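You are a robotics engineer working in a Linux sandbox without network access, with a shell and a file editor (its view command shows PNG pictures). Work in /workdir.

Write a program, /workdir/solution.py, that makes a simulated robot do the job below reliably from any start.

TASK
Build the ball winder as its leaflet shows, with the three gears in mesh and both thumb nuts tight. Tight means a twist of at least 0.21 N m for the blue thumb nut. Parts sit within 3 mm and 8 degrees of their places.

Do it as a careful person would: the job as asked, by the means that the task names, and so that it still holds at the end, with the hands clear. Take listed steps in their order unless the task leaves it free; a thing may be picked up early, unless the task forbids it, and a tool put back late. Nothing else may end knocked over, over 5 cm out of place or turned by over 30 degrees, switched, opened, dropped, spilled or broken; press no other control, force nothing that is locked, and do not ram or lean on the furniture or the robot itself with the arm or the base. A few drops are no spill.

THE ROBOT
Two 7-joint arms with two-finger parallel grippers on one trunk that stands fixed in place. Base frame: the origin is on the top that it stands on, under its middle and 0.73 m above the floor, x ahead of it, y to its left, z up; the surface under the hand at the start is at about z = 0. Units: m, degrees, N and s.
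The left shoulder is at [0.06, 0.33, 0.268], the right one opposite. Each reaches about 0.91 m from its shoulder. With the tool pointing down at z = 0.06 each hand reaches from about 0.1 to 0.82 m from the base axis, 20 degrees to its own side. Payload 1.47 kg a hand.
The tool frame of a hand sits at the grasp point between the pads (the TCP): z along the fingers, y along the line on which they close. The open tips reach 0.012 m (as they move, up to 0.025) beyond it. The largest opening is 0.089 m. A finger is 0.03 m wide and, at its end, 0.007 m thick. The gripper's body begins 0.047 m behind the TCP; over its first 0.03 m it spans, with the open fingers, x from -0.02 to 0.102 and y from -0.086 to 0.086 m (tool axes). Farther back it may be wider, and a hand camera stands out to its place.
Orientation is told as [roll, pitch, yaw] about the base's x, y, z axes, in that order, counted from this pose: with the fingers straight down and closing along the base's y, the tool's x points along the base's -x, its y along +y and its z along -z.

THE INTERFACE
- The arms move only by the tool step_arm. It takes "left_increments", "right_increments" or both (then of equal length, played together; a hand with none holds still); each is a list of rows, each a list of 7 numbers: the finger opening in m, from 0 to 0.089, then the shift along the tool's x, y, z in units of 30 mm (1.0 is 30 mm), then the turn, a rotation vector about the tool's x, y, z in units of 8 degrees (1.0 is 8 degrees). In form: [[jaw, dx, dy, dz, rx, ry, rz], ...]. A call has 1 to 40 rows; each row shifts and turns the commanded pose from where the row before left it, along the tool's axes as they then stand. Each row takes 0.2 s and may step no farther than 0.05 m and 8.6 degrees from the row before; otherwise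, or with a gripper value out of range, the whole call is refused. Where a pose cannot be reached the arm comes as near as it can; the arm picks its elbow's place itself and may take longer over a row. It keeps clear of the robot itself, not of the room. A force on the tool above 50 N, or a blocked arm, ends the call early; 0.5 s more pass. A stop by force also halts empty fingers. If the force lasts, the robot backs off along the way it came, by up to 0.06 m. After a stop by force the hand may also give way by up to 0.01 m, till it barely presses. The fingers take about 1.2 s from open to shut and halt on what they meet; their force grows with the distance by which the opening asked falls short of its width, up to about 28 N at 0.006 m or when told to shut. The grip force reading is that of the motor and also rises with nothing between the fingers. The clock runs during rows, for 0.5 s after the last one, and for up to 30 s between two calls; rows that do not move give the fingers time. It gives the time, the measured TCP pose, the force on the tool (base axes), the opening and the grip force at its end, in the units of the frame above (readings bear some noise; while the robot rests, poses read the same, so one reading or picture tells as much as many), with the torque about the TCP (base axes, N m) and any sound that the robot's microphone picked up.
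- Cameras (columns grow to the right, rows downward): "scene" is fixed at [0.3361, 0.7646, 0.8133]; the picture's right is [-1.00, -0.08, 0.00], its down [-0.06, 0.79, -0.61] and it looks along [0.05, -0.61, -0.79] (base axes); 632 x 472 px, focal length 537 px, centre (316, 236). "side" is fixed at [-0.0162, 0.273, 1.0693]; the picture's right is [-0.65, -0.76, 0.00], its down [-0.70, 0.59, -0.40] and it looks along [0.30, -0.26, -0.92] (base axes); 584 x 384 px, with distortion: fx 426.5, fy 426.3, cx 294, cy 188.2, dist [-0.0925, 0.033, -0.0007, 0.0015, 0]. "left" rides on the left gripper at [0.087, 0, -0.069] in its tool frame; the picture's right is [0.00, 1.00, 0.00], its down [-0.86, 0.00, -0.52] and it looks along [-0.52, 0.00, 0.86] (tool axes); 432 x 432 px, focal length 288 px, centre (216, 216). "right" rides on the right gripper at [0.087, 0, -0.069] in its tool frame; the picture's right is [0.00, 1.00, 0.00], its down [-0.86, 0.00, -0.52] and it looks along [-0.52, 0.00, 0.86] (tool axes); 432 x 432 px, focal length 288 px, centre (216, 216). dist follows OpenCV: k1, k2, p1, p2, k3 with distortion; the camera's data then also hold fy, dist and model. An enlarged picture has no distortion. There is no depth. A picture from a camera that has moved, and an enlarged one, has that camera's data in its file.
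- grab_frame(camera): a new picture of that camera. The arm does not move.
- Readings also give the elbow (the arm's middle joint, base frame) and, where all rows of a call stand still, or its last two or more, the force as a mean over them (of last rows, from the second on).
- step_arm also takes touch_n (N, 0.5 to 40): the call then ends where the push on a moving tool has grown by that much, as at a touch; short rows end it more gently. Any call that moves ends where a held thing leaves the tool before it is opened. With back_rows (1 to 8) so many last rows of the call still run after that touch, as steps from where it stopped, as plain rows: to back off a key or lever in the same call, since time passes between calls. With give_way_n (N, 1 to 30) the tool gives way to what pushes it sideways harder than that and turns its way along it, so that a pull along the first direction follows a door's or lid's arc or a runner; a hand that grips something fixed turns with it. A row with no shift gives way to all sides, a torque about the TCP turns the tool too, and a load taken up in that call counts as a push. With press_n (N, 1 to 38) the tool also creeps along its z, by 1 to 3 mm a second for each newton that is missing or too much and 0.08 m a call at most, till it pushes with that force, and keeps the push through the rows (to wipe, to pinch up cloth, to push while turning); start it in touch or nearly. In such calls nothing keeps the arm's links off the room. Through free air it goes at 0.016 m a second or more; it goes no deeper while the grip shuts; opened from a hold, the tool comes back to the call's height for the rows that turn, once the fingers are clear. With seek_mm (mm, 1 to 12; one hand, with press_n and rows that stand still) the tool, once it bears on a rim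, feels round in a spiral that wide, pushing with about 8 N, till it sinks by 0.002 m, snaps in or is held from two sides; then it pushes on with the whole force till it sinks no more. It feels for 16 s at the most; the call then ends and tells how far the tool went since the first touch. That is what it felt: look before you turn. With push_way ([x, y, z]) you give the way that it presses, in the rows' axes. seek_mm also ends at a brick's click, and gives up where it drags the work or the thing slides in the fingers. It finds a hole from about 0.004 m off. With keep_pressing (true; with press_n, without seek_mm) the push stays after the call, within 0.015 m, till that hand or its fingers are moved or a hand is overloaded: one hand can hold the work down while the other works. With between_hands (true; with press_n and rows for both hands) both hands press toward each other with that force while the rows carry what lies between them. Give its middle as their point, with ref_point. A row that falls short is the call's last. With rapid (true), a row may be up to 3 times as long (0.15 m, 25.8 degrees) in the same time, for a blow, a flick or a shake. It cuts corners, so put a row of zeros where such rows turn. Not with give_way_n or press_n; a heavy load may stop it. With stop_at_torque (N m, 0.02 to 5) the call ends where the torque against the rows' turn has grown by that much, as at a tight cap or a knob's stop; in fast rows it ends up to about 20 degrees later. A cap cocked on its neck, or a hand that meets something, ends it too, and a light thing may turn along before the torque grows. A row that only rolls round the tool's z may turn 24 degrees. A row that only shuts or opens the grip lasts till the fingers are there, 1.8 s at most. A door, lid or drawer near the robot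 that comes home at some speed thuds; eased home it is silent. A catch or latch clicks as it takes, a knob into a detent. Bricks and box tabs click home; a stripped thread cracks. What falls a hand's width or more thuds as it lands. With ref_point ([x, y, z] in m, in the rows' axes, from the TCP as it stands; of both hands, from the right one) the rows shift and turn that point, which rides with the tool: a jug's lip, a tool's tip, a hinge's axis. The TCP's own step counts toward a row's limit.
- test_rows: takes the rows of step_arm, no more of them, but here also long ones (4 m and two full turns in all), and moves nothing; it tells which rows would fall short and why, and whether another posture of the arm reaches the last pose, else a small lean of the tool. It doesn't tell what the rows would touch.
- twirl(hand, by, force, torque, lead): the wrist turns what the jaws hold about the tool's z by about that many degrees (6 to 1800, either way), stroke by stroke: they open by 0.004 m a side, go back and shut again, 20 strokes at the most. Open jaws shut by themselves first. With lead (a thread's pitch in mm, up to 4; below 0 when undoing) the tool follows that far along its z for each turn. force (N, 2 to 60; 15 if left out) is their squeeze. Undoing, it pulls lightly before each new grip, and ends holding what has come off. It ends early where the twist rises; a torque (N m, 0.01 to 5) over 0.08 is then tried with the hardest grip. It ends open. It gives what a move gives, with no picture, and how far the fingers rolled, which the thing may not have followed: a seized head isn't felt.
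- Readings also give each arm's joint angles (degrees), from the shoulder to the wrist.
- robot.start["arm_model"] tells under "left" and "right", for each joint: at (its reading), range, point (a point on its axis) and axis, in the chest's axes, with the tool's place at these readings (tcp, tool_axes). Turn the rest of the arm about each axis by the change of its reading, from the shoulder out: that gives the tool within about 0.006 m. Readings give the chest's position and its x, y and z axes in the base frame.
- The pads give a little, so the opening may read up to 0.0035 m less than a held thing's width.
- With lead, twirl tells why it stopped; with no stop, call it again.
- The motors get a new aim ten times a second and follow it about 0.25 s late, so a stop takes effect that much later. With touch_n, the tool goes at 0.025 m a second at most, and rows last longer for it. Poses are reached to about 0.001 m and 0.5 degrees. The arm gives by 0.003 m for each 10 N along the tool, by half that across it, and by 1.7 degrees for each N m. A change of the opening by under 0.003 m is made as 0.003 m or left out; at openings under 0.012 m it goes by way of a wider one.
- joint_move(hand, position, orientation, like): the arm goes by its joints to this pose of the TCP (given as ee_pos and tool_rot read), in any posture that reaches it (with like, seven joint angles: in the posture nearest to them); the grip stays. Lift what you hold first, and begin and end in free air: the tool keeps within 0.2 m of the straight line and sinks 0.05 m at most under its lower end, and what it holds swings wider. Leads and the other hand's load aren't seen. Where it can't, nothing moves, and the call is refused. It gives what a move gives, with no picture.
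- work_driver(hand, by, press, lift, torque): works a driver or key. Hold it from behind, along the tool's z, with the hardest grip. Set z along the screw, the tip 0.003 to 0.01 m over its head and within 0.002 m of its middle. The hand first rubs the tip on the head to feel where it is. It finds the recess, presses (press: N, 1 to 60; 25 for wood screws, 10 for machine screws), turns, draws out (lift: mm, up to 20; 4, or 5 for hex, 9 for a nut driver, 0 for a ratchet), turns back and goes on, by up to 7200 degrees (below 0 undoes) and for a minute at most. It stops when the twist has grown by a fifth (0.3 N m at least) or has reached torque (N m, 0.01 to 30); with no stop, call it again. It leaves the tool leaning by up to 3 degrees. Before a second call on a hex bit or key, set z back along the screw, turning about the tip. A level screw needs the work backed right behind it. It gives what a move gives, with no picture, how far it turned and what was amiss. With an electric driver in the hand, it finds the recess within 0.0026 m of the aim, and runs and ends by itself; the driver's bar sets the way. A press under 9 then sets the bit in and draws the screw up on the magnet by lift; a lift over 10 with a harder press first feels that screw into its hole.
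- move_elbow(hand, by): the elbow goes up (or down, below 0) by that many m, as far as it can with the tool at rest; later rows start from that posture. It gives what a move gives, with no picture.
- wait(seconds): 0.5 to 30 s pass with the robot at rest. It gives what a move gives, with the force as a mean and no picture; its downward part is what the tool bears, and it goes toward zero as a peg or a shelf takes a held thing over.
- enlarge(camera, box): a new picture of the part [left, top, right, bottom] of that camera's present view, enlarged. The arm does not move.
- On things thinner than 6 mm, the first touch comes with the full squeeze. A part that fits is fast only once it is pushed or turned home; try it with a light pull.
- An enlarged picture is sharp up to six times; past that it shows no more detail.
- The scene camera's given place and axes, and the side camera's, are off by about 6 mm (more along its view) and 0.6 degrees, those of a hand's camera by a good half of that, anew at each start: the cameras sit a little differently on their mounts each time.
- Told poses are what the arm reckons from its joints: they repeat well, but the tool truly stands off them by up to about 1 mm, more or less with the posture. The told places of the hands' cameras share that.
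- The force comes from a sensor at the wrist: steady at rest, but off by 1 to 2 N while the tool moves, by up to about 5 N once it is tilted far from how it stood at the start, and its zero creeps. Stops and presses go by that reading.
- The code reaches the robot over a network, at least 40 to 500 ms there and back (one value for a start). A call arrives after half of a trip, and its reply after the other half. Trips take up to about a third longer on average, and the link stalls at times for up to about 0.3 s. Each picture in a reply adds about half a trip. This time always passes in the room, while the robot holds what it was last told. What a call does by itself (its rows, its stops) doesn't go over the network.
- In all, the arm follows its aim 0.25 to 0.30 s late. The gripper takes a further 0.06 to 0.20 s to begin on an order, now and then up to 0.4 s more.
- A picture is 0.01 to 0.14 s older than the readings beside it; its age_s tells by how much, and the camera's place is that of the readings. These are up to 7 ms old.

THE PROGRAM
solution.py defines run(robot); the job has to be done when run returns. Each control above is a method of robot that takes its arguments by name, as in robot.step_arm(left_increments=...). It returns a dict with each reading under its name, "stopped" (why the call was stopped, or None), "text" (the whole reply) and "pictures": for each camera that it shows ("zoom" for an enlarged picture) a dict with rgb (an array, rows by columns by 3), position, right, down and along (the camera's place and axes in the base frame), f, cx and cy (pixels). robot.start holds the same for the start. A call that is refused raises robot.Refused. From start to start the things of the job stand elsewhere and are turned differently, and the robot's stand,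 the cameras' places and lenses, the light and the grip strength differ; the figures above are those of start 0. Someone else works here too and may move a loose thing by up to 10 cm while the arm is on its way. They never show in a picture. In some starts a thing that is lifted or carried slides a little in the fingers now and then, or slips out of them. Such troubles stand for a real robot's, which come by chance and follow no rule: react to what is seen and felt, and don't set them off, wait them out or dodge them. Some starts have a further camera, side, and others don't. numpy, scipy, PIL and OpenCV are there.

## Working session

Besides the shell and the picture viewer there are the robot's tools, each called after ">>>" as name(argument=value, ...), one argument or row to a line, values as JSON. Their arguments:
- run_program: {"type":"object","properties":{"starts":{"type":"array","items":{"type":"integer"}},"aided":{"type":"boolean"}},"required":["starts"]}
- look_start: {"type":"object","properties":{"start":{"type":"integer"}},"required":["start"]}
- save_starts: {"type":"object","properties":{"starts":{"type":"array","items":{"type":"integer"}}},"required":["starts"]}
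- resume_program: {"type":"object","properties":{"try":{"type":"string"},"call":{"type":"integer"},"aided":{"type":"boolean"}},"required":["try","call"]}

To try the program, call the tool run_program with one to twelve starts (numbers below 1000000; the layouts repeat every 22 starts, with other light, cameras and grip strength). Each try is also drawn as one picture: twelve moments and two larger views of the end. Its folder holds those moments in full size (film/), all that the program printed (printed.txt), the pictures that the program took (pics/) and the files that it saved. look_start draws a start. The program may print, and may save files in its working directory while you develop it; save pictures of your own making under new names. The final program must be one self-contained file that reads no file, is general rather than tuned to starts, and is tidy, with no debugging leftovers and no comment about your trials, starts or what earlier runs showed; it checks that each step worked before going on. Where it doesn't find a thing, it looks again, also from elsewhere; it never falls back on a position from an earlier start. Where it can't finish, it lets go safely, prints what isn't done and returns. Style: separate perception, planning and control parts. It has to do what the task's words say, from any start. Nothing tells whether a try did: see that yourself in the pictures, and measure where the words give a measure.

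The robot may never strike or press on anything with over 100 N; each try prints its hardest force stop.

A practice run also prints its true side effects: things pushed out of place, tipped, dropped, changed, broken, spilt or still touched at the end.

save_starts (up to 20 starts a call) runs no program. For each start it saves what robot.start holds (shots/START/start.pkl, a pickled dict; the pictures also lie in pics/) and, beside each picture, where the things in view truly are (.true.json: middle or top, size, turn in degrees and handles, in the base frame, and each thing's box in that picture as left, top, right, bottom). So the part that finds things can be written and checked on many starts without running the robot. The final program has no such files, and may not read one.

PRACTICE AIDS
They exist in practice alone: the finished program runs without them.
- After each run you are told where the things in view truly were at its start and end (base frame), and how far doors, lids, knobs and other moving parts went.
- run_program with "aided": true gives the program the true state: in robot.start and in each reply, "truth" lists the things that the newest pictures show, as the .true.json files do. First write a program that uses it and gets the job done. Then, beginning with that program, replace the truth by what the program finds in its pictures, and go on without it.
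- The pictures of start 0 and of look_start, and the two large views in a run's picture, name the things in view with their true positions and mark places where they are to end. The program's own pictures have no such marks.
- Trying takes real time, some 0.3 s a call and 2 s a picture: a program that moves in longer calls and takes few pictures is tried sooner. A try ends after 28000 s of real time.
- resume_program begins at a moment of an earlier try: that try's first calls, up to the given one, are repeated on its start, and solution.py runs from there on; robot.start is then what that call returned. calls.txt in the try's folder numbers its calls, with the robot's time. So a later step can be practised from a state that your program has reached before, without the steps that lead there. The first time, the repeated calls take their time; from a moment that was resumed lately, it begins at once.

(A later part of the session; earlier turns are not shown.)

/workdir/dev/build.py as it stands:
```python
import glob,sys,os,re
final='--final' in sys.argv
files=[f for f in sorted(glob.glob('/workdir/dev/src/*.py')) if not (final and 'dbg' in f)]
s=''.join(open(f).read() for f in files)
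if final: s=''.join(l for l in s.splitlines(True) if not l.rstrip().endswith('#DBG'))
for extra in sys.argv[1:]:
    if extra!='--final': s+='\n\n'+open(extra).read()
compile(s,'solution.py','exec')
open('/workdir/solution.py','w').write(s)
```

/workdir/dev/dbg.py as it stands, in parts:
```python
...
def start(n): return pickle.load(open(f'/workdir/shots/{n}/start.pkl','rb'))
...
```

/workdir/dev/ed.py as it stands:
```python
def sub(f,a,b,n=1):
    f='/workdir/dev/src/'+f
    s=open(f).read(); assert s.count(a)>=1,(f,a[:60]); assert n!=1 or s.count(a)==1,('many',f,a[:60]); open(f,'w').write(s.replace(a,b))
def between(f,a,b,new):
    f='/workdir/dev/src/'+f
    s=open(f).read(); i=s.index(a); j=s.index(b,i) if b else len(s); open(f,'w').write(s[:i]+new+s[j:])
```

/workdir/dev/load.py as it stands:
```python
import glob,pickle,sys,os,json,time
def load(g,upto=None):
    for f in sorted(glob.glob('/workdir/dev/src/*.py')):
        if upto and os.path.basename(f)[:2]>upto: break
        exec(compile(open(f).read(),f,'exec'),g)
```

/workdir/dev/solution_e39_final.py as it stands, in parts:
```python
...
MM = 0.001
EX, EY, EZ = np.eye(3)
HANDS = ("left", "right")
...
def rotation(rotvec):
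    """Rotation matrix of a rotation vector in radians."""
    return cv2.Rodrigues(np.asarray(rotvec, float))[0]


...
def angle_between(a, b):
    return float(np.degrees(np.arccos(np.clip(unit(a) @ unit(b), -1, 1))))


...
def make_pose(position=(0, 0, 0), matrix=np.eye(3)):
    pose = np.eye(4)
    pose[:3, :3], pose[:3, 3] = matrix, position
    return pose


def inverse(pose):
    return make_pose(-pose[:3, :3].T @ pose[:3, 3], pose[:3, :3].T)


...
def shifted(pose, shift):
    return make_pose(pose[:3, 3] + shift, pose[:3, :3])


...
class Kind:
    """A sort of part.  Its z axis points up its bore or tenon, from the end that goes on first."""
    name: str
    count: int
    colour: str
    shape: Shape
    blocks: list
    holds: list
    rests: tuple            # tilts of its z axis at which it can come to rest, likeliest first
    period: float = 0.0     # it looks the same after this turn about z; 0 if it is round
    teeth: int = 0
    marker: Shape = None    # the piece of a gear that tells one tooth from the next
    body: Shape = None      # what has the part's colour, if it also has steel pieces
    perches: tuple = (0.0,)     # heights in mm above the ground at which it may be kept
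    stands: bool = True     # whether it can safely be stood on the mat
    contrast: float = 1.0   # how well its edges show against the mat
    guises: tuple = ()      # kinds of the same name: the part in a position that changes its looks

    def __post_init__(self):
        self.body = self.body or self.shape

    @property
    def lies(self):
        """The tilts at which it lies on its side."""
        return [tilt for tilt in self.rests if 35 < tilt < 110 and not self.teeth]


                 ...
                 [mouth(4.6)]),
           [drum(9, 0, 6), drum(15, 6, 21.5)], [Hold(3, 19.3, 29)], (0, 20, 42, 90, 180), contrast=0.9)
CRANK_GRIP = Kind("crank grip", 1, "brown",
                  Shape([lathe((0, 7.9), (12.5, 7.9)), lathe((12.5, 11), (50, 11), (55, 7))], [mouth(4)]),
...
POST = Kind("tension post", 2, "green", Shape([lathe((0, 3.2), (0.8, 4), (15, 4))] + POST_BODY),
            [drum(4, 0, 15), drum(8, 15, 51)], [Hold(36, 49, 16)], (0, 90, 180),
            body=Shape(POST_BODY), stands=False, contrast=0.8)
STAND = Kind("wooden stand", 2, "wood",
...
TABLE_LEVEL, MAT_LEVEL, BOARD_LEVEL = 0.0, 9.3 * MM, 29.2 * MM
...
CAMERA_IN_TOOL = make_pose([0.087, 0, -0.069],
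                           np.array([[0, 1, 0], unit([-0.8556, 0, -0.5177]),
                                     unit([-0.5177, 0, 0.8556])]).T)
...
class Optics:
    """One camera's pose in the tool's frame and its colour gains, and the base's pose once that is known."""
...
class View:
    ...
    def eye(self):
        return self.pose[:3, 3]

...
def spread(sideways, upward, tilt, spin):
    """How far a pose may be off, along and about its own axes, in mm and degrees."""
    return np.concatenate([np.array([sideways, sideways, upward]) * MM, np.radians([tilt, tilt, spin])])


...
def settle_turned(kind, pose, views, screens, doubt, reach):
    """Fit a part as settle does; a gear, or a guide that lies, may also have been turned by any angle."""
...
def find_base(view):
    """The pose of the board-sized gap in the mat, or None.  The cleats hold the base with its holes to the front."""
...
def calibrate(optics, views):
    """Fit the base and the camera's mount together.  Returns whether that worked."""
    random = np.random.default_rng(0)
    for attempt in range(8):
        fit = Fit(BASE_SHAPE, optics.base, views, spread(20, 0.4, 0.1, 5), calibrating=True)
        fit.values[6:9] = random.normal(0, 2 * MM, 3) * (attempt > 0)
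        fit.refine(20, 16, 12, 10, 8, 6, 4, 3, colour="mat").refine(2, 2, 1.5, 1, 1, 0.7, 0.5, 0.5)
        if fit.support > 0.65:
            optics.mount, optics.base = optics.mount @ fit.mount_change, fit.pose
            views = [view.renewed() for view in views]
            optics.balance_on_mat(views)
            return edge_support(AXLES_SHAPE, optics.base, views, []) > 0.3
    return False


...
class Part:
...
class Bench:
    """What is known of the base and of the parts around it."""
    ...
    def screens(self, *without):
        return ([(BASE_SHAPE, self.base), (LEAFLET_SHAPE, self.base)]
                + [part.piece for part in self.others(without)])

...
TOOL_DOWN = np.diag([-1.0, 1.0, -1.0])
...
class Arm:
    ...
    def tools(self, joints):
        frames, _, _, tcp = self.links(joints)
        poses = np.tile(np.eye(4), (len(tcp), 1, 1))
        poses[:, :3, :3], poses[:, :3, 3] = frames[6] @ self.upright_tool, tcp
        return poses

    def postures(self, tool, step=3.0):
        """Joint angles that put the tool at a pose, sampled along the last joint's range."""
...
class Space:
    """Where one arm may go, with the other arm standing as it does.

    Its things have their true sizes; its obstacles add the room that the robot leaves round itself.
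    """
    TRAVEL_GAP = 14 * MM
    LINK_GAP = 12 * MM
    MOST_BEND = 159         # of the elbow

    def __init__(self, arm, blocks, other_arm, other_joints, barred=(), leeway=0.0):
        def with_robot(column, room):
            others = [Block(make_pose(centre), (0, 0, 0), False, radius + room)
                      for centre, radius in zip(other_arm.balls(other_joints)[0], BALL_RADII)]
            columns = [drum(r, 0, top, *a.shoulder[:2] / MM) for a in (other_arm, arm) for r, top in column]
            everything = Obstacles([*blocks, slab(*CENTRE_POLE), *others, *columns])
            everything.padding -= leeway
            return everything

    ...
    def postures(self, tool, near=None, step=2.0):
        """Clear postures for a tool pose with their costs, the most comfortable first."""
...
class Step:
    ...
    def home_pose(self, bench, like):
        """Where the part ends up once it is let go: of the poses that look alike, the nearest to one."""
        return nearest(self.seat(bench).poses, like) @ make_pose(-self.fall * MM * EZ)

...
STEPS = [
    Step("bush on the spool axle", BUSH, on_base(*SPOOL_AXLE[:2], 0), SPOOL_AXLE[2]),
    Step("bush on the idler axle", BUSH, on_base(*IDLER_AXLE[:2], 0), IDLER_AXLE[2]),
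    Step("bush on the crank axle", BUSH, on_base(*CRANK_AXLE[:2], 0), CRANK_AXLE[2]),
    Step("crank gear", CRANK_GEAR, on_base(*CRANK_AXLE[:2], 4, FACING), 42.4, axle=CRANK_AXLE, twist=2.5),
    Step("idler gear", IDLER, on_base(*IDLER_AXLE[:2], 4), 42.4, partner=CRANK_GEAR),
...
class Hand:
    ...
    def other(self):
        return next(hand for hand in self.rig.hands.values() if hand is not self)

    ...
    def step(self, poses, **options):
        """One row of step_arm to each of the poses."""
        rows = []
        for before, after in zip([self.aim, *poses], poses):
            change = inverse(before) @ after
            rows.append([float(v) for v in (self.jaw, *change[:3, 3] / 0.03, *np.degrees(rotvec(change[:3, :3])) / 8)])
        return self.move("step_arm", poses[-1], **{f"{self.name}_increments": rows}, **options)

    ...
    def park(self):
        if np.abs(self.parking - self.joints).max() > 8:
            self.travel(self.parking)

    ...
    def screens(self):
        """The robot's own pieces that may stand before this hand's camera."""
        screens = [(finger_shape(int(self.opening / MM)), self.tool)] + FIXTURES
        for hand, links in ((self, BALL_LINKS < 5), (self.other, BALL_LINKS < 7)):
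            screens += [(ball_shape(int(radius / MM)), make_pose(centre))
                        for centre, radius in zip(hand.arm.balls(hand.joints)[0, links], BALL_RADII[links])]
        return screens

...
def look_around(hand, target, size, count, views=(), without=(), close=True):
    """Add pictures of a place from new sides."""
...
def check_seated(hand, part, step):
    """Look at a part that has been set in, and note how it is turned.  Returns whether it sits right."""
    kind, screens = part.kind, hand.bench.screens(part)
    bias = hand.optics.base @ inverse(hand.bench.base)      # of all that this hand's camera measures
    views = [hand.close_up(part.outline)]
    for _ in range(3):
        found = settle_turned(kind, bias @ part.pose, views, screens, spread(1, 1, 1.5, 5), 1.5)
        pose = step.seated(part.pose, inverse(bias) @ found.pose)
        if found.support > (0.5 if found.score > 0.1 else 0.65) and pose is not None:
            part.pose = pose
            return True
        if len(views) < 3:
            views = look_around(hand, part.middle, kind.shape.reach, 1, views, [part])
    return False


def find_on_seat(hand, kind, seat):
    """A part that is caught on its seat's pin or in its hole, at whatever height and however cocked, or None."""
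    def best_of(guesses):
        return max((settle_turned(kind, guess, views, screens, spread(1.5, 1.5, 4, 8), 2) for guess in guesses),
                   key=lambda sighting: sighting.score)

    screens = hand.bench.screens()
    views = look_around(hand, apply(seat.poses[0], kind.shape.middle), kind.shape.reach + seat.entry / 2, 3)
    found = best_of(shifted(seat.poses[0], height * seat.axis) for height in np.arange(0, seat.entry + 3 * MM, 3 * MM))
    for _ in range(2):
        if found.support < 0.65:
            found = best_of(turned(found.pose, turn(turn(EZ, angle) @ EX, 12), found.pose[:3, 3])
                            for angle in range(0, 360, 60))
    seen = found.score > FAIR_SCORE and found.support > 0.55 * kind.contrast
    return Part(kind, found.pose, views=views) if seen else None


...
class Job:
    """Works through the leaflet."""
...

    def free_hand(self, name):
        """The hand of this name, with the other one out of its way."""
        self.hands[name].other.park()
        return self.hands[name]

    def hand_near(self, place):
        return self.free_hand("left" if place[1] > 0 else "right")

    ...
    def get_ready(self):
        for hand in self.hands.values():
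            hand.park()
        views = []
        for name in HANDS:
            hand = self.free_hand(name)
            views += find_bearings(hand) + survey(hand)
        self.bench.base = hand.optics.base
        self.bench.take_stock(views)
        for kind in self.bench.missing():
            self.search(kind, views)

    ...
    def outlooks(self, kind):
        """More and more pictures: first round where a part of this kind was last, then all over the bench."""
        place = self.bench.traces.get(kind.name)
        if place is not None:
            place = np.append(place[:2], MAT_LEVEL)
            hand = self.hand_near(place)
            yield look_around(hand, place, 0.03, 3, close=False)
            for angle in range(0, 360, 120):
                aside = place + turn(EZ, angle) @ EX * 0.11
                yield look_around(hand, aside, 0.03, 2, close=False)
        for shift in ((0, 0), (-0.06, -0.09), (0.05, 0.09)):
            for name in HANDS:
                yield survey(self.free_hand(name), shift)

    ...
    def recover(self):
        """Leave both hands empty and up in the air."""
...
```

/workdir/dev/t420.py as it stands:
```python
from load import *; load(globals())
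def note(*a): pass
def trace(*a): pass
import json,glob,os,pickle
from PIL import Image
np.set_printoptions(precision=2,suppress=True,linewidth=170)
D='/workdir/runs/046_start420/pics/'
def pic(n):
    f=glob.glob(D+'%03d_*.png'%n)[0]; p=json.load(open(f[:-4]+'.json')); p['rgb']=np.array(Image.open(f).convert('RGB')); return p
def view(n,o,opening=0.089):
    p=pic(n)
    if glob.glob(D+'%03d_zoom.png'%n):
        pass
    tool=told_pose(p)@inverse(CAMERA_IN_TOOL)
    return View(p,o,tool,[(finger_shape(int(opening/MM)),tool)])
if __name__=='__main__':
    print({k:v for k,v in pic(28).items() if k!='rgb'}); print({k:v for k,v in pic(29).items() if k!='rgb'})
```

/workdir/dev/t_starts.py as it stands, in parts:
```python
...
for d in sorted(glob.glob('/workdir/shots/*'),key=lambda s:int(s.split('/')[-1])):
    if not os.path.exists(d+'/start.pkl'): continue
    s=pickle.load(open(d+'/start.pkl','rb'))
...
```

View /tmp/s4.png

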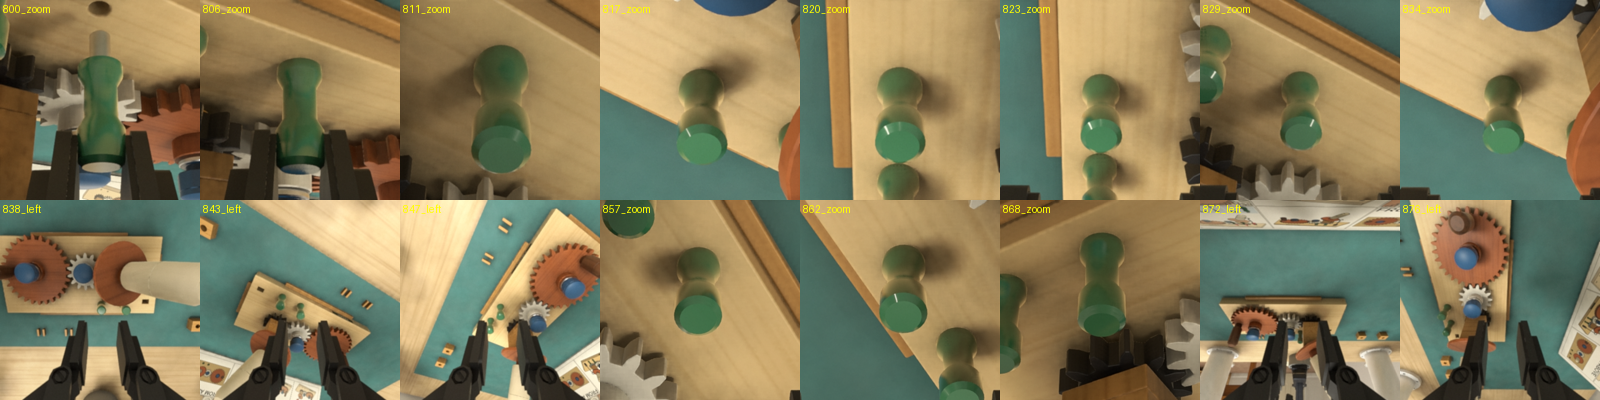

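>>> resume_program(
  try="047_start503",
  call=811,
)

```text
start 503: the program ran to its end; ended at 1659 s after 1 calls; force stops 0; side effects: none; picture: runs/049_start503/film.png
truly, at the start (base frame, m): flanged brass bush middle [0.448, 0.359, 0.024], turned -48.0 degrees; flanged brass bush middle [0.446, 0.151, 0.024], turned -164.0 degrees; flanged brass bush middle [0.464, 0.505, 0.01], turned -1.0 degrees; large crank gear middle [0.35, 0.31, 0.035], turned -90.0 degrees; white idler gear middle [0.546, 0.389, 0.022], turned -154.0 degrees; black spool gear middle [0.344, 0.437, 0.023], turned 116.0 degrees; steel axle washer middle [0.225, 0.13, 0.019], turned -90.0 degrees; steel axle washer middle [0.225, 0.07, 0.019], turned -90.0 degrees; crank grip middle [0.52, 0.13, 0.037], turned 33.0 degrees; slanted spool head middle [0.518, -0.081, 0.064], turned 2.0 degrees; spool disc middle [0.472, -0.346, 0.019], turned 14.0 degrees; winding spool middle [0.301, -0.223, 0.048], turned 150.0 degrees; wire yarn guide middle [0.335, -0.34, 0.08], turned -90.0 degrees; green tension post middle [0.279, -0.163, 0.035], turned -4.0 degrees; green tension post middle [0.196, -0.314, 0.035], turned -132.0 degrees; blue thumb nut middle [0.361, -0.265, 0.02], turned 41.0 degrees
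truly, at the end (base frame, m): flanged brass bush middle [0.355, -0.026, 0.044], turned 55.0 degrees; flanged brass bush middle [0.355, 0.028, 0.044], turned 76.0 degrees; flanged brass bush middle [0.355, 0.112, 0.044], turned 170.0 degrees; large crank gear middle [0.355, 0.112, 0.059], turned -91.0 degrees; white idler gear middle [0.355, 0.028, 0.045], turned 13.0 degrees; black spool gear middle [0.355, -0.026, 0.047], turned 89.0 degrees; steel axle washer middle [0.355, 0.112, 0.06], turned -149.0 degrees; steel axle washer middle [0.355, 0.028, 0.06], turned -138.0 degrees; crank grip middle [0.356, 0.153, 0.072], turned -55.0 degrees; slanted spool head middle [0.355, -0.029, 0.104], turned -91.0 degrees; spool disc middle [0.355, -0.03, 0.114], turned -74.0 degrees; winding spool middle [0.355, -0.05, 0.158], turned -179.0 degrees; wire yarn guide middle [0.335, -0.34, 0.08], turned -90.0 degrees; green tension post middle [0.293, -0.042, 0.04], turned -170.0 degrees; green tension post middle [0.293, 0.0, 0.04], turned 44.0 degrees; blue thumb nut middle [0.355, 0.112, 0.072], turned -160.0 degrees
t: 1657.6
left_ee_pos: [0.4153, -0.087, 0.2058]
left_tool_rot: [14.9, -7.7, -98.3]
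left_contact_force: [-0.3, 0.2, 0.9]
left_moment: [-0.01, 0.0, 0.0]
left_opening: 0.0256
left_grip_force: 0.1
left_joint angles: [42.0, 5.8, 9.1, 119.2, -8.6, 39.3, 139.5]
left_elbow: [0.115, 0.27, 0.554]
right_ee_pos: [0.2079, 0.0482, 0.1948]
right_tool_rot: [0.1, -16.7, -30.2]
right_contact_force: [0.4, -1.0, 0.0]
right_moment: [0.14, 0.07, 0.03]
right_opening: 0.032
right_grip_force: 0.0
right_joint angles: [-22.4, 26.0, 107.1, 127.6, -41.2, 74.7, -45.2]
right_elbow: [0.185, -0.3269, 0.538]
chest position: [-0.0001, 0.0, 0.268]
chest axes: [[1.0, 0.0, 0.0], [0.0, 1.0, 0.0], [0.0, 0.0, 1.0]]
t: 1658.9
left_ee_pos: [0.4155, -0.0866, 0.2058]
left_tool_rot: [15.0, -7.8, -98.2]
left_contact_force: [-0.1, 0.2, 0.8]
left_mean force: [-0.05, 0.28, 0.71]
left_moment: [-0.01, 0.03, 0.0]
left_opening: 0.0256
left_grip_force: 0.2
left_joint angles: [41.9, 5.7, 9.0, 119.3, -8.6, 39.1, 139.5]
left_elbow: [0.115, 0.27, 0.554]
right_ee_pos: [0.2079, 0.0483, 0.1948]
right_tool_rot: [0.1, -16.7, -30.2]
right_contact_force: [0.4, -1.0, 0.0]
right_mean force: [0.45, -1.01, 0.05]
right_moment: [0.14, 0.06, 0.03]
right_opening: 0.032
right_grip_force: 0.0
right_joint angles: [-22.4, 26.0, 107.1, 127.6, -41.2, 74.7, -45.2]
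right_elbow: [0.185, -0.3269, 0.538]
chest position: [-0.0001, 0.0, 0.268]
chest axes: [[1.0, 0.0, 0.0], [0.0, 1.0, 0.0], [0.0, 0.0, 1.0]]
```

```bash
cd /workdir; cp dev/solution_e39_final.py solution.py; ls -d runs/* | tail -2
```

```text
runs/047_start511
runs/049_start503
```

```bash
cd /workdir/dev; cat > t503.py <<'EOF'
import os; os.environ['OMP_NUM_THREADS']=os.environ['OPENBLAS_NUM_THREADS']='1'
import t420,sys
from t420 import *
def calib(r):
    t420.D=r+'/pics/'
    fs=sorted((os.path.basename(f)[:-4].split('_') for f in glob.glob(t420.D+'*.png')),key=lambda a:int(a[0]))
    fs=[(int(a),b) for a,b in fs if int(a)>0]; O={}
    for h in HANDS:
        i=[k for k,(n,b) in enumerate(fs) if b==h][0]; ns=[fs[i][0]]
        while fs[i+2][1]=='zoom' and len(ns)<9: ns+=[fs[i+1][0],fs[i+2][0]]; i+=2
        o=Optics(CAMERA_IN_TOOL.copy()); vs=[view(n,o) for n in ns]; o.base=find_base(vs[0]); calibrate(o,vs); O[h]=o
    return O,fs
def fitted(base,k):
    b=Bench(); b.base=base
    for s in STEPS[:k]: b.parts.append(Part(s.kind,s.home_pose(b,np.eye(4)),'fitted'))
    return b
if __name__=='__main__':
    O,fs=calib('/workdir/runs/047_start503'); o=O['left']; print(o.base[:3,3]/MM,O['right'].base[:3,3]/MM)
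    home=o.base@STEPS[15].pose; screens=fitted(o.base,15).screens()
    def show(tag,f):
        off=inverse(home)@f.pose
        print(tag,'score %.2f support %.2f'%(f.score,f.support),off[:3,3]/MM,'tilt %.1f'%angle_between(off[:3,2],EZ))
    vs=[view(n,o,0.026) for n in (811,817,820)]
    for k in (1,2,3): show('check %d'%k,settle_turned(POST,home,vs[:k],screens,spread(1,1,1.5,5),1.5))
    for v in vs: show('single',settle_turned(POST,home,[v],screens,spread(1,1,1.5,5),1.5))
    vs=[view(n,o,0.026) for n in (823,829,834)]
    for z in (0,3,6,9,15): show('seat %d'%z,settle_turned(POST,shifted(home,z*MM*EZ),vs,screens,spread(1.5,1.5,4,8),2))
    for v in vs: show('single',settle_turned(POST,home,[v],screens,spread(1,1,1.5,5),1.5))
    print('wrong heights: the model is put lower than the post is')
    for z in (-3,-5,-8,-15):
        for ns in ((811,),(811,817),(811,817,820)):
            show('  %d %d'%(z,len(ns)),settle_turned(POST,shifted(home,z*MM*EZ),[view(n,o,0.026) for n in ns],screens[1:],spread(1,1,1.5,5),1.5))
EOF
timeout 100 python3 t503.py
```

```text
[344.69  40.91  29.35] [345.44  41.09  29.15]
check 1 score 0.54 support 0.50 [ 0.82  0.05 -0.58] tilt 0.4
check 2 score 0.47 support 0.47 [ 0.14 -0.45 -0.27] tilt 0.2
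check 3 score 0.47 support 0.48 [-0.03 -0.58 -0.46] tilt 0.1
single score 0.54 support 0.50 [ 0.82  0.05 -0.58] tilt 0.4
single score 0.39 support 0.44 [-0.56 -0.75 -0.45] tilt 0.2
single score 0.48 support 0.49 [-0.18 -0.74 -0.7 ] tilt 0.1
seat 0 score 0.43 support 0.44 [ 0.2  -0.33 -0.43] tilt 0.7
seat 3 score 0.44 support 0.45 [-0.2  -0.69 -0.2 ] tilt 0.2
seat 6 score 0.23 support 0.17 [1.21 1.04 4.87] tilt 0.9
seat 9 score 0.20 support 0.15 [ 0.04 -0.45  9.79] tilt 0.6
seat 15 score 0.11 support 0.07 [ 1.26  1.53 13.61] tilt 1.4
single score 0.46 support 0.46 [-0.03 -0.18 -0.6 ] tilt 0.7
single score 0.49 support 0.48 [ 0.11 -0.35 -0.6 ] tilt 0.2
single score 0.37 support 0.40 [-0.4  -0.8  -0.16] tilt 0.1
wrong heights: the model is put lower than the post is
  -3 1 score 0.51 support 0.45 [ 0.55 -0.16 -1.39] tilt 0.3
  -3 2 score 0.35 support 0.28 [ 0.78 -0.04 -1.95] tilt 0.5
  -3 3 score 0.39 support 0.34 [-0.53 -1.05 -1.52] tilt 0.1
  -5 1 score 0.28 support 0.17 [ 0.86 -0.18 -4.99] tilt 0.8
  -5 2 score 0.24 support 0.16 [-0.6  -1.03 -3.84] tilt 2.1
  -5 3 score 0.23 support 0.15 [-0.31 -1.16 -4.14] tilt 1.8
  -8 1 score 0.26 support 0.18 [ 2.    0.36 -6.65] tilt 1.4
  -8 2 score 0.15 support 0.11 [ 2.1   0.64 -6.99] tilt 1.3
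  -8 3 score 0.13 support 0.08 [-1.62 -1.22 -6.56] tilt 0.9
  -15 1 score 0.06 support 0.04 [  0.08   1.18 -14.81] tilt 0.9
  -15 2 score 0.05 support 0.05 [ -1.44  -0.01 -14.91] tilt 2.3
  -15 3 score 0.05 support 0.05 [ -1.1    0.11 -15.18] tilt 2.2
```

```bash
cd /workdir/dev; cp -r src src_e39; cat > e40.py <<'EOF'
from ed import sub
import glob
def where(text):
    return [f.split('/')[-1] for f in glob.glob('/workdir/dev/src/*.py') if text in open(f).read()][0]
def edit(a,b): sub(where(a),a,b)
edit("""    contrast: float = 1.0   # how well its edges show against the mat
""", """    contrast: float = 1.0   # how well its edges show against the mat
    contrast_fitted: float = 1.0    # and on the base, which a glossy part mirrors
""")
edit("(0, 20, 42, 90, 180), contrast=0.9)", "(0, 20, 42, 90, 180),\n           contrast=0.9, contrast_fitted=0.9)")
edit("stands=False, contrast=0.8)", "stands=False, contrast=0.8, contrast_fitted=0.62)")
edit("found.support > 0.55 * kind.contrast\n", "found.support > 0.55 * kind.contrast_fitted\n")
edit("if found.support > (0.5 if found.score > 0.1 else 0.65) and pose is not None:",
     "if found.support > (0.5 * kind.contrast_fitted if found.score > 0.1 else 0.65) and pose is not None:")
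edit("""            hand = self.hand_near(place)
            yield look_around(hand, place, 0.03, 3, close=False)
""", """            yield look_around(self.hand_near(place), place, 0.03, 3, close=False)
""")
edit("yield look_around(hand, aside, 0.03, 2, close=False)", "yield look_around(self.hand_near(place), aside, 0.03, 2, close=False)")
edit('''    def free_hand(self, name):
        """The hand of this name, with the other one out of its way."""
        self.hands[name].other.park()
''', '''    def clear_away(self, hand):
        """Park a hand.  If it finds no way, raise both and get the other one out of its way first."""
        try:
            hand.park()
        except Trouble:
            self.recover()
            with contextlib.suppress(Trouble):
                hand.other.park()
            hand.park()

    def free_hand(self, name):
        """The hand of this name, with the other one out of its way."""
        self.clear_away(self.hands[name].other)
''')
edit("""        for hand in self.hands.values():
            hand.park()
        views = []
""", """        for hand in self.hands.values():
            self.clear_away(hand)
        views = []
""")
edit("""            try:
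                hand.park()
            except Trouble as trouble:
                print(""", """            try:
                self.clear_away(hand)
            except Trouble as trouble:
                print(""")
edit("""    MOST_BEND = 159         # of the elbow
""", """    MOST_BEND = 159         # of the elbow
    RANDOM = np.random.default_rng(0)   # shared, so that a second search for a route does not repeat the first
""")
edit("""        random = np.random.default_rng(0)
        trees = [[(start, None)], [(end, None)]]
""", """        random, trees = self.RANDOM, [[(start, None)], [(end, None)]]
""")
EOF
python3 e40.py; python3 build.py --final; cd ..; diff dev/solution_e39_final.py solution.py | grep -c '^[<>]'; awk 'length>120' solution.py; cd dev; cat > t_park.py <<'EOF'
import os; os.environ['OMP_NUM_THREADS']=os.environ['OPENBLAS_NUM_THREADS']='1'
import sys,pickle,glob,time; sys.path.insert(0,'/workdir')
from solution import *
class Rob:
    class Refused(Exception): pass
    def __init__(s,start): s.start=start; s.r={k:v for k,v in start.items()}; s.n=0; s.job=None; s.log=[]
    def put(s,h,q):
        t=s.job.hands[h].arm.tools(q)[0]; s.r=dict(s.r,stopped=None,text='')
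        s.r[h+'_joint angles']=list(q); s.r[h+'_ee_pos']=t[:3,3].tolist(); s.r[h+'_tool_rot']=Rotation.from_matrix(t[:3,:3]@TOOL_DOWN).as_euler('xyz',degrees=True).tolist(); return s.r
    def joint_move(s,hand,position,orientation,like): s.log.append(hand[0]); return s.put(hand,np.array(like))
    def wait(s,seconds): return s.r
    def step_arm(s,**k):
        h=[a for a in k if 'incr' in a][0].split('_')[0]; H=s.job.hands[h]; t=H.aim; q=H.joints
        for r in k[h+'_increments']:
            t=t@make_pose(np.array(r[1:4])*0.03,rotation(np.radians(np.array(r[4:])*8)))
            o=H.arm.postures(t,1.0); q=o[np.linalg.norm(o-q,axis=1).argmin()]
        s.log.append(h[0].upper()); return s.put(h,q)
def make(start):
    r=Rob(start); r.job=Job(r); return r
if sys.argv[1]=='503':
    r=make(pickle.load(open('/workdir/shots/503/start.pkl','rb'))); j=r.job
    for h in j.hands.values(): h.parking
    b=j.bench; b.base=make_pose([0.345,0.04,BOARD_LEVEL])
    for s in STEPS[:15]: b.parts.append(Part(s.kind,s.home_pose(b,np.eye(4)),'fitted'))
    r.put('left',np.array([41.9,5.7,9.0,119.3,-8.6,39.1,139.5])); j.rig.readings=r.put('right',np.array([-22.4,26.0,107.1,127.6,-41.2,74.7,-45.2]))
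    for h in j.hands.values(): h.aim=h.tool
    j.free_hand('left'); print('503',''.join(r.log))
else:
    for f in sys.argv[1:]:
        r=make(pickle.load(open(f+'/start.pkl','rb'))); t=time.time()
        try:
            for h in r.job.hands.values(): r.job.clear_away(h)
            res='ok'
        except Exception as e: res='FAIL %r'%e
        print(os.path.basename(f),res,''.join(r.log),'%.1f'%(time.time()-t),flush=True)
EOF
python3 t_park.py 503; python3 t_park.py /workdir/shots/511; A=($(ls -d /workdir/shots/*)); echo ${#A[@]}; (timeout 60 python3 t_park.py ${A[@]:0:70} > /tmp/p0.txt & timeout 60 python3 t_park.py ${A[@]:70} > /tmp/p1.txt; wait); cat /tmp/p0.txt /tmp/p1.txt | awk '{print $2}' | sort | uniq -c; grep -h "FAIL\|[LR]" /tmp/p0.txt /tmp/p1.txt
```

```text
35
503 Lllrrrrrr
511 ok Lrrrrrll 0.1
122
    122 ok
27 ok Lrrrrrll 0.1
511 ok Lrrrrrll 0.1
```

```bash
cd /workdir; cp solution.py dev/solution_e40_final.py; python3 -c "import solution"; grep -c "DBG\|pickle\|open(" solution.py
```

```text
0
```

>>> run_program(
  starts=[600,603,607,613,615],
)

```text
start 600: the program ran to its end; ended at 1559 s after 865 calls; force stops 0; side effects: none; picture: runs/050_start600/film.png
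truly, at the start (base frame, m): flanged brass bush middle [0.358, 0.36, 0.024], turned 129.0 degrees; flanged brass bush middle [0.529, 0.293, 0.024], turned 113.0 degrees; flanged brass bush middle [0.448, 0.288, 0.024], turned -109.0 degrees; large crank gear middle [0.35, 0.26, 0.035], turned -90.0 degrees; white idler gear middle [0.19, 0.305, 0.022], turned -2.0 degrees; black spool gear middle [0.201, 0.215, 0.023], turned 87.0 degrees; steel axle washer middle [0.225, 0.08, 0.019], turned -90.0 degrees; steel axle washer middle [0.225, 0.02, 0.019], turned -90.0 degrees; crank grip middle [0.258, 0.348, 0.037], turned -98.0 degrees; slanted spool head middle [0.467, -0.168, 0.064], turned 19.0 degrees; spool disc middle [0.484, -0.434, 0.019], turned -117.0 degrees; winding spool middle [0.531, -0.285, 0.048], turned 148.0 degrees; wire yarn guide middle [0.335, -0.39, 0.08], turned -90.0 degrees; green tension post middle [0.229, -0.296, 0.035], turned -14.0 degrees; green tension post middle [0.28, -0.427, 0.035], turned 50.0 degrees; blue thumb nut middle [0.384, -0.205, 0.02], turned -36.0 degrees
truly, at the end (base frame, m): flanged brass bush middle [0.355, 0.062, 0.044], turned -30.0 degrees; flanged brass bush middle [0.355, -0.023, 0.044], turned -2.0 degrees; flanged brass bush middle [0.355, -0.075, 0.044], turned 40.0 degrees; large crank gear middle [0.355, 0.062, 0.059], turned -91.0 degrees; white idler gear middle [0.355, -0.023, 0.045], turned 90.0 degrees; black spool gear middle [0.355, -0.075, 0.047], turned 89.0 degrees; steel axle washer middle [0.355, -0.022, 0.06], turned -120.0 degrees; steel axle washer middle [0.355, 0.063, 0.06], turned -136.0 degrees; crank grip middle [0.356, 0.104, 0.072], turned 95.0 degrees; slanted spool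 head middle [0.356, -0.079, 0.104], turned -91.0 degrees; spool disc middle [0.356, -0.079, 0.114], turned 166.0 degrees; winding spool middle [0.356, -0.1, 0.158], turned -44.0 degrees; wire yarn guide middle [0.299, -0.136, 0.083], turned -90.0 degrees; green tension post middle [0.293, -0.092, 0.04], turned 136.0 degrees; green tension post middle [0.293, -0.049, 0.04], turned -146.0 degrees; blue thumb nut middle [0.355, -0.022, 0.072], turned -9.0 degrees
Setback at the crank gear: the crank gear slipped from the fingers.
Setback at the thumb nut on the crank axle: the thumb nut slipped from the fingers.
The ball winder is built.

start 603: the program ran to its end; ended at 1654 s after 909 calls; force stops 0; side effects: none; picture: runs/050_start603/film.png
truly, at the start (base frame, m): flanged brass bush middle [0.175, 0.231, 0.024], turned 135.0 degrees; flanged brass bush middle [0.408, 0.344, 0.024], turned -129.0 degrees; flanged brass bush middle [0.352, 0.505, 0.024], turned -132.0 degrees; large crank gear middle [0.264, 0.354, 0.035], turned 111.0 degrees; white idler gear middle [0.498, 0.464, 0.022], turned -156.0 degrees; black spool gear middle [0.185, 0.492, 0.023], turned -155.0 degrees; steel axle washer middle [0.175, 0.18, 0.019], turned -90.0 degrees; steel axle washer middle [0.175, 0.12, 0.019], turned -90.0 degrees; crank grip middle [0.491, 0.036, 0.037], turned 8.0 degrees; slanted spool head middle [0.295, -0.191, 0.064], turned -12.0 degrees; spool disc middle [0.184, -0.33, 0.019], turned 60.0 degrees; winding spool middle [0.096, -0.189, 0.016], turned -87.0 degrees; wire yarn guide middle [0.285, -0.29, 0.08], turned -90.0 degrees; green tension post middle [0.153, -0.054, 0.035], turned 115.0 degrees; green tension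 post middle [0.379, -0.337, 0.035], turned 77.0 degrees; blue thumb nut middle [0.423, 0.25, 0.02], turned 142.0 degrees
truly, at the end (base frame, m): flanged brass bush middle [0.305, 0.162, 0.044], turned 77.0 degrees; flanged brass bush middle [0.305, 0.025, 0.044], turned 112.0 degrees; flanged brass bush middle [0.305, 0.077, 0.044], turned -116.0 degrees; large crank gear middle [0.305, 0.162, 0.059], turned -90.0 degrees; white idler gear middle [0.306, 0.077, 0.045], turned -141.0 degrees; black spool gear middle [0.306, 0.025, 0.047], turned 90.0 degrees; steel axle washer middle [0.305, 0.162, 0.06], turned -139.0 degrees; steel axle washer middle [0.305, 0.077, 0.06], turned 105.0 degrees; crank grip middle [0.305, 0.203, 0.072], turned -65.0 degrees; slanted spool head middle [0.306, 0.021, 0.104], turned -90.0 degrees; spool disc middle [0.306, 0.02, 0.114], turned 176.0 degrees; winding spool middle [0.306, 0.0, 0.158], turned -134.0 degrees; wire yarn guide middle [0.25, -0.036, 0.083], turned 89.0 degrees; green tension post middle [0.243, 0.049, 0.04], turned 85.0 degrees; green tension post middle [0.243, 0.008, 0.04], turned -102.0 degrees; blue thumb nut middle [0.305, 0.077, 0.072], turned 3.0 degrees
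Setback at the bush on the idler axle: the brass bush slipped from the fingers.
The ball winder is built.

start 607: the program ran to its end; ended at 1661 s after 911 calls; force stops 0; side effects: none; picture: runs/050_start607/film.png
truly, at the start (base frame, m): flanged brass bush middle [0.217, 0.445, 0.024], turned 93.0 degrees; flanged brass bush middle [0.34, 0.22, 0.024], turned 70.0 degrees; flanged brass bush middle [0.264, 0.261, 0.024], turned -113.0 degrees; large crank gear middle [0.469, 0.301, 0.035], turned -68.0 degrees; white idler gear middle [0.489, 0.476, 0.02], turned 81.0 degrees; black spool gear middle [0.322, 0.387, 0.023], turned -47.0 degrees; steel axle washer middle [0.225, 0.13, 0.019], turned -90.0 degrees; steel axle washer middle [0.225, 0.07, 0.019], turned -90.0 degrees; crank grip middle [0.476, 0.076, 0.037], turned 137.0 degrees; slanted spool head middle [0.235, -0.331, 0.064], turned -71.0 degrees; spool disc middle [0.496, -0.341, 0.019], turned 105.0 degrees; winding spool middle [0.117, 0.07, 0.016], turned -94.0 degrees; wire yarn guide middle [0.335, -0.34, 0.08], turned -90.0 degrees; green tension post middle [0.445, -0.082, 0.035], turned -87.0 degrees; green tension post middle [0.385, -0.15, 0.035], turned -137.0 degrees; blue thumb nut middle [0.312, -0.228, 0.02], turned -88.0 degrees
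truly, at the end (base frame, m): flanged brass bush middle [0.356, 0.111, 0.044], turned 79.0 degrees; flanged brass bush middle [0.356, -0.026, 0.044], turned 51.0 degrees; flanged brass bush middle [0.355, 0.027, 0.044], turned -39.0 degrees; large crank gear middle [0.356, 0.111, 0.059], turned -90.0 degrees; white idler gear middle [0.356, 0.027, 0.045], turned -115.0 degrees; black spool gear middle [0.356, -0.025, 0.047], turned 89.0 degrees; steel axle washer middle [0.356, 0.111, 0.06], turned -118.0 degrees; steel axle washer middle [0.355, 0.027, 0.06], turned -136.0 degrees; crank grip middle [0.356, 0.152, 0.072], turned -149.0 degrees; slanted spool head middle [0.356, -0.029, 0.104], turned -91.0 degrees; spool disc middle [0.356, -0.03, 0.114], turned -44.0 degrees; winding spool middle [0.356, -0.05, 0.158], turned -78.0 degrees; wire yarn guide middle [0.299, -0.087, 0.083], turned 89.0 degrees; green tension post middle [0.293, -0.043, 0.04], turned 18.0 degrees; green tension post middle [0.293, 0.0, 0.04], turned -137.0 degrees; blue thumb nut middle [0.355, 0.112, 0.072], turned 30.0 degrees
Setback at the bush on the spool axle: the brass bush does not lie as it did.
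The ball winder is built.

start 613: the program ran to its end; ended at 1406 s after 798 calls; force stops 0; side effects: none; picture: runs/050_start613/film.png
truly, at the start (base frame, m): flanged brass bush middle [0.448, 0.359, 0.024], turned -48.0 degrees; flanged brass bush middle [0.446, 0.151, 0.024], turned -164.0 degrees; flanged brass bush middle [0.464, 0.505, 0.01], turned -1.0 degrees; large crank gear middle [0.35, 0.31, 0.035], turned -90.0 degrees; white idler gear middle [0.546, 0.389, 0.022], turned -154.0 degrees; black spool gear middle [0.344, 0.437, 0.023], turned 116.0 degrees; steel axle washer middle [0.225, 0.13, 0.019], turned -90.0 degrees; steel axle washer middle [0.225, 0.07, 0.019], turned -90.0 degrees; crank grip middle [0.52, 0.13, 0.037], turned 33.0 degrees; slanted spool head middle [0.518, -0.081, 0.064], turned 2.0 degrees; spool disc middle [0.472, -0.346, 0.019], turned 14.0 degrees; winding spool middle [0.301, -0.223, 0.048], turned 150.0 degrees; wire yarn guide middle [0.335, -0.34, 0.08], turned -90.0 degrees; green tension post middle [0.279, -0.163, 0.035], turned -4.0 degrees; green tension post middle [0.196, -0.314, 0.035], turned -132.0 degrees; blue thumb nut middle [0.361, -0.265, 0.02], turned 41.0 degrees
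truly, at the end (base frame, m): flanged brass bush middle [0.355, -0.026, 0.044], turned 58.0 degrees; flanged brass bush middle [0.355, 0.027, 0.044], turned 75.0 degrees; flanged brass bush middle [0.355, 0.112, 0.044], turned 173.0 degrees; large crank gear middle [0.354, 0.112, 0.059], turned -90.0 degrees; white idler gear middle [0.355, 0.027, 0.045], turned 39.0 degrees; black spool gear middle [0.355, -0.026, 0.047], turned -90.0 degrees; steel axle washer middle [0.355, 0.112, 0.06], turned -135.0 degrees; crank grip middle [0.355, 0.153, 0.072], turned -55.0 degrees; slanted spool head middle [0.356, -0.03, 0.104], turned -89.0 degrees; spool disc middle [0.356, -0.03, 0.114], turned -74.0 degrees; winding spool middle [0.356, -0.051, 0.158], turned 53.0 degrees; wire yarn guide middle [0.299, -0.086, 0.083], turned 90.0 degrees; green tension post middle [0.293, -0.042, 0.04], turned -169.0 degrees; green tension post middle [0.293, 0.0, 0.04], turned 45.0 degrees; blue thumb nut middle [0.355, 0.112, 0.072], turned 40.0 degrees; blue thumb nut middle [0.355, 0.027, 0.072], turned 75.0 degrees
The ball winder is built.

start 615: the program ran to its end; ended at 1970 s after 1083 calls; force stops 0; side effects: none; picture: runs/050_start615/film.png
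truly, at the start (base frame, m): flanged brass bush middle [0.459, 0.087, 0.024], turned -70.0 degrees; flanged brass bush middle [0.202, 0.226, 0.024], turned -77.0 degrees; flanged brass bush middle [0.153, 0.0, 0.01], turned 89.0 degrees; large crank gear middle [0.401, 0.252, 0.035], turned 25.0 degrees; white idler gear middle [0.474, 0.429, 0.02], turned -113.0 degrees; black spool gear middle [0.215, 0.346, 0.023], turned -167.0 degrees; steel axle washer middle [0.225, 0.08, 0.019], turned -90.0 degrees; steel axle washer middle [0.225, 0.02, 0.019], turned -90.0 degrees; crank grip middle [0.525, 0.289, 0.037], turned -109.0 degrees; slanted spool head middle [0.432, -0.335, 0.064], turned -23.0 degrees; spool disc middle [0.468, -0.434, 0.019], turned 136.0 degrees; winding spool middle [0.531, -0.053, 0.048], turned 116.0 degrees; wire yarn guide middle [0.335, -0.39, 0.08], turned -90.0 degrees; green tension post middle [0.179, -0.309, 0.026], turned 155.0 degrees; green tension post middle [0.172, -0.217, 0.026], turned 146.0 degrees; blue thumb nut middle [0.166, -0.356, 0.014], turned 95.0 degrees
truly, at the end (base frame, m): flanged brass bush middle [0.355, -0.075, 0.044], turned 79.0 degrees; flanged brass bush middle [0.355, -0.023, 0.044], turned 43.0 degrees; flanged brass bush middle [0.355, 0.062, 0.044], turned 73.0 degrees; large crank gear middle [0.355, 0.062, 0.059], turned -90.0 degrees; white idler gear middle [0.356, -0.022, 0.045], turned -65.0 degrees; black spool gear middle [0.356, -0.075, 0.047], turned 1.0 degrees; steel axle washer middle [0.355, -0.023, 0.06], turned -137.0 degrees; steel axle washer middle [0.355, 0.062, 0.06], turned 31.0 degrees; crank grip middle [0.355, 0.103, 0.072], turned 131.0 degrees; slanted spool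 head middle [0.356, -0.079, 0.104], turned -89.0 degrees; spool disc middle [0.356, -0.079, 0.114], turned -87.0 degrees; winding spool middle [0.357, -0.1, 0.158], turned -5.0 degrees; wire yarn guide middle [0.299, -0.136, 0.083], turned -89.0 degrees; green tension post middle [0.294, -0.049, 0.04], turned -115.0 degrees; green tension post middle [0.294, -0.091, 0.04], turned -94.0 degrees; blue thumb nut middle [0.355, 0.062, 0.072], turned 150.0 degrees
Setback at the winding spool: the winding spool slipped from the fingers.
The ball winder is built.
```

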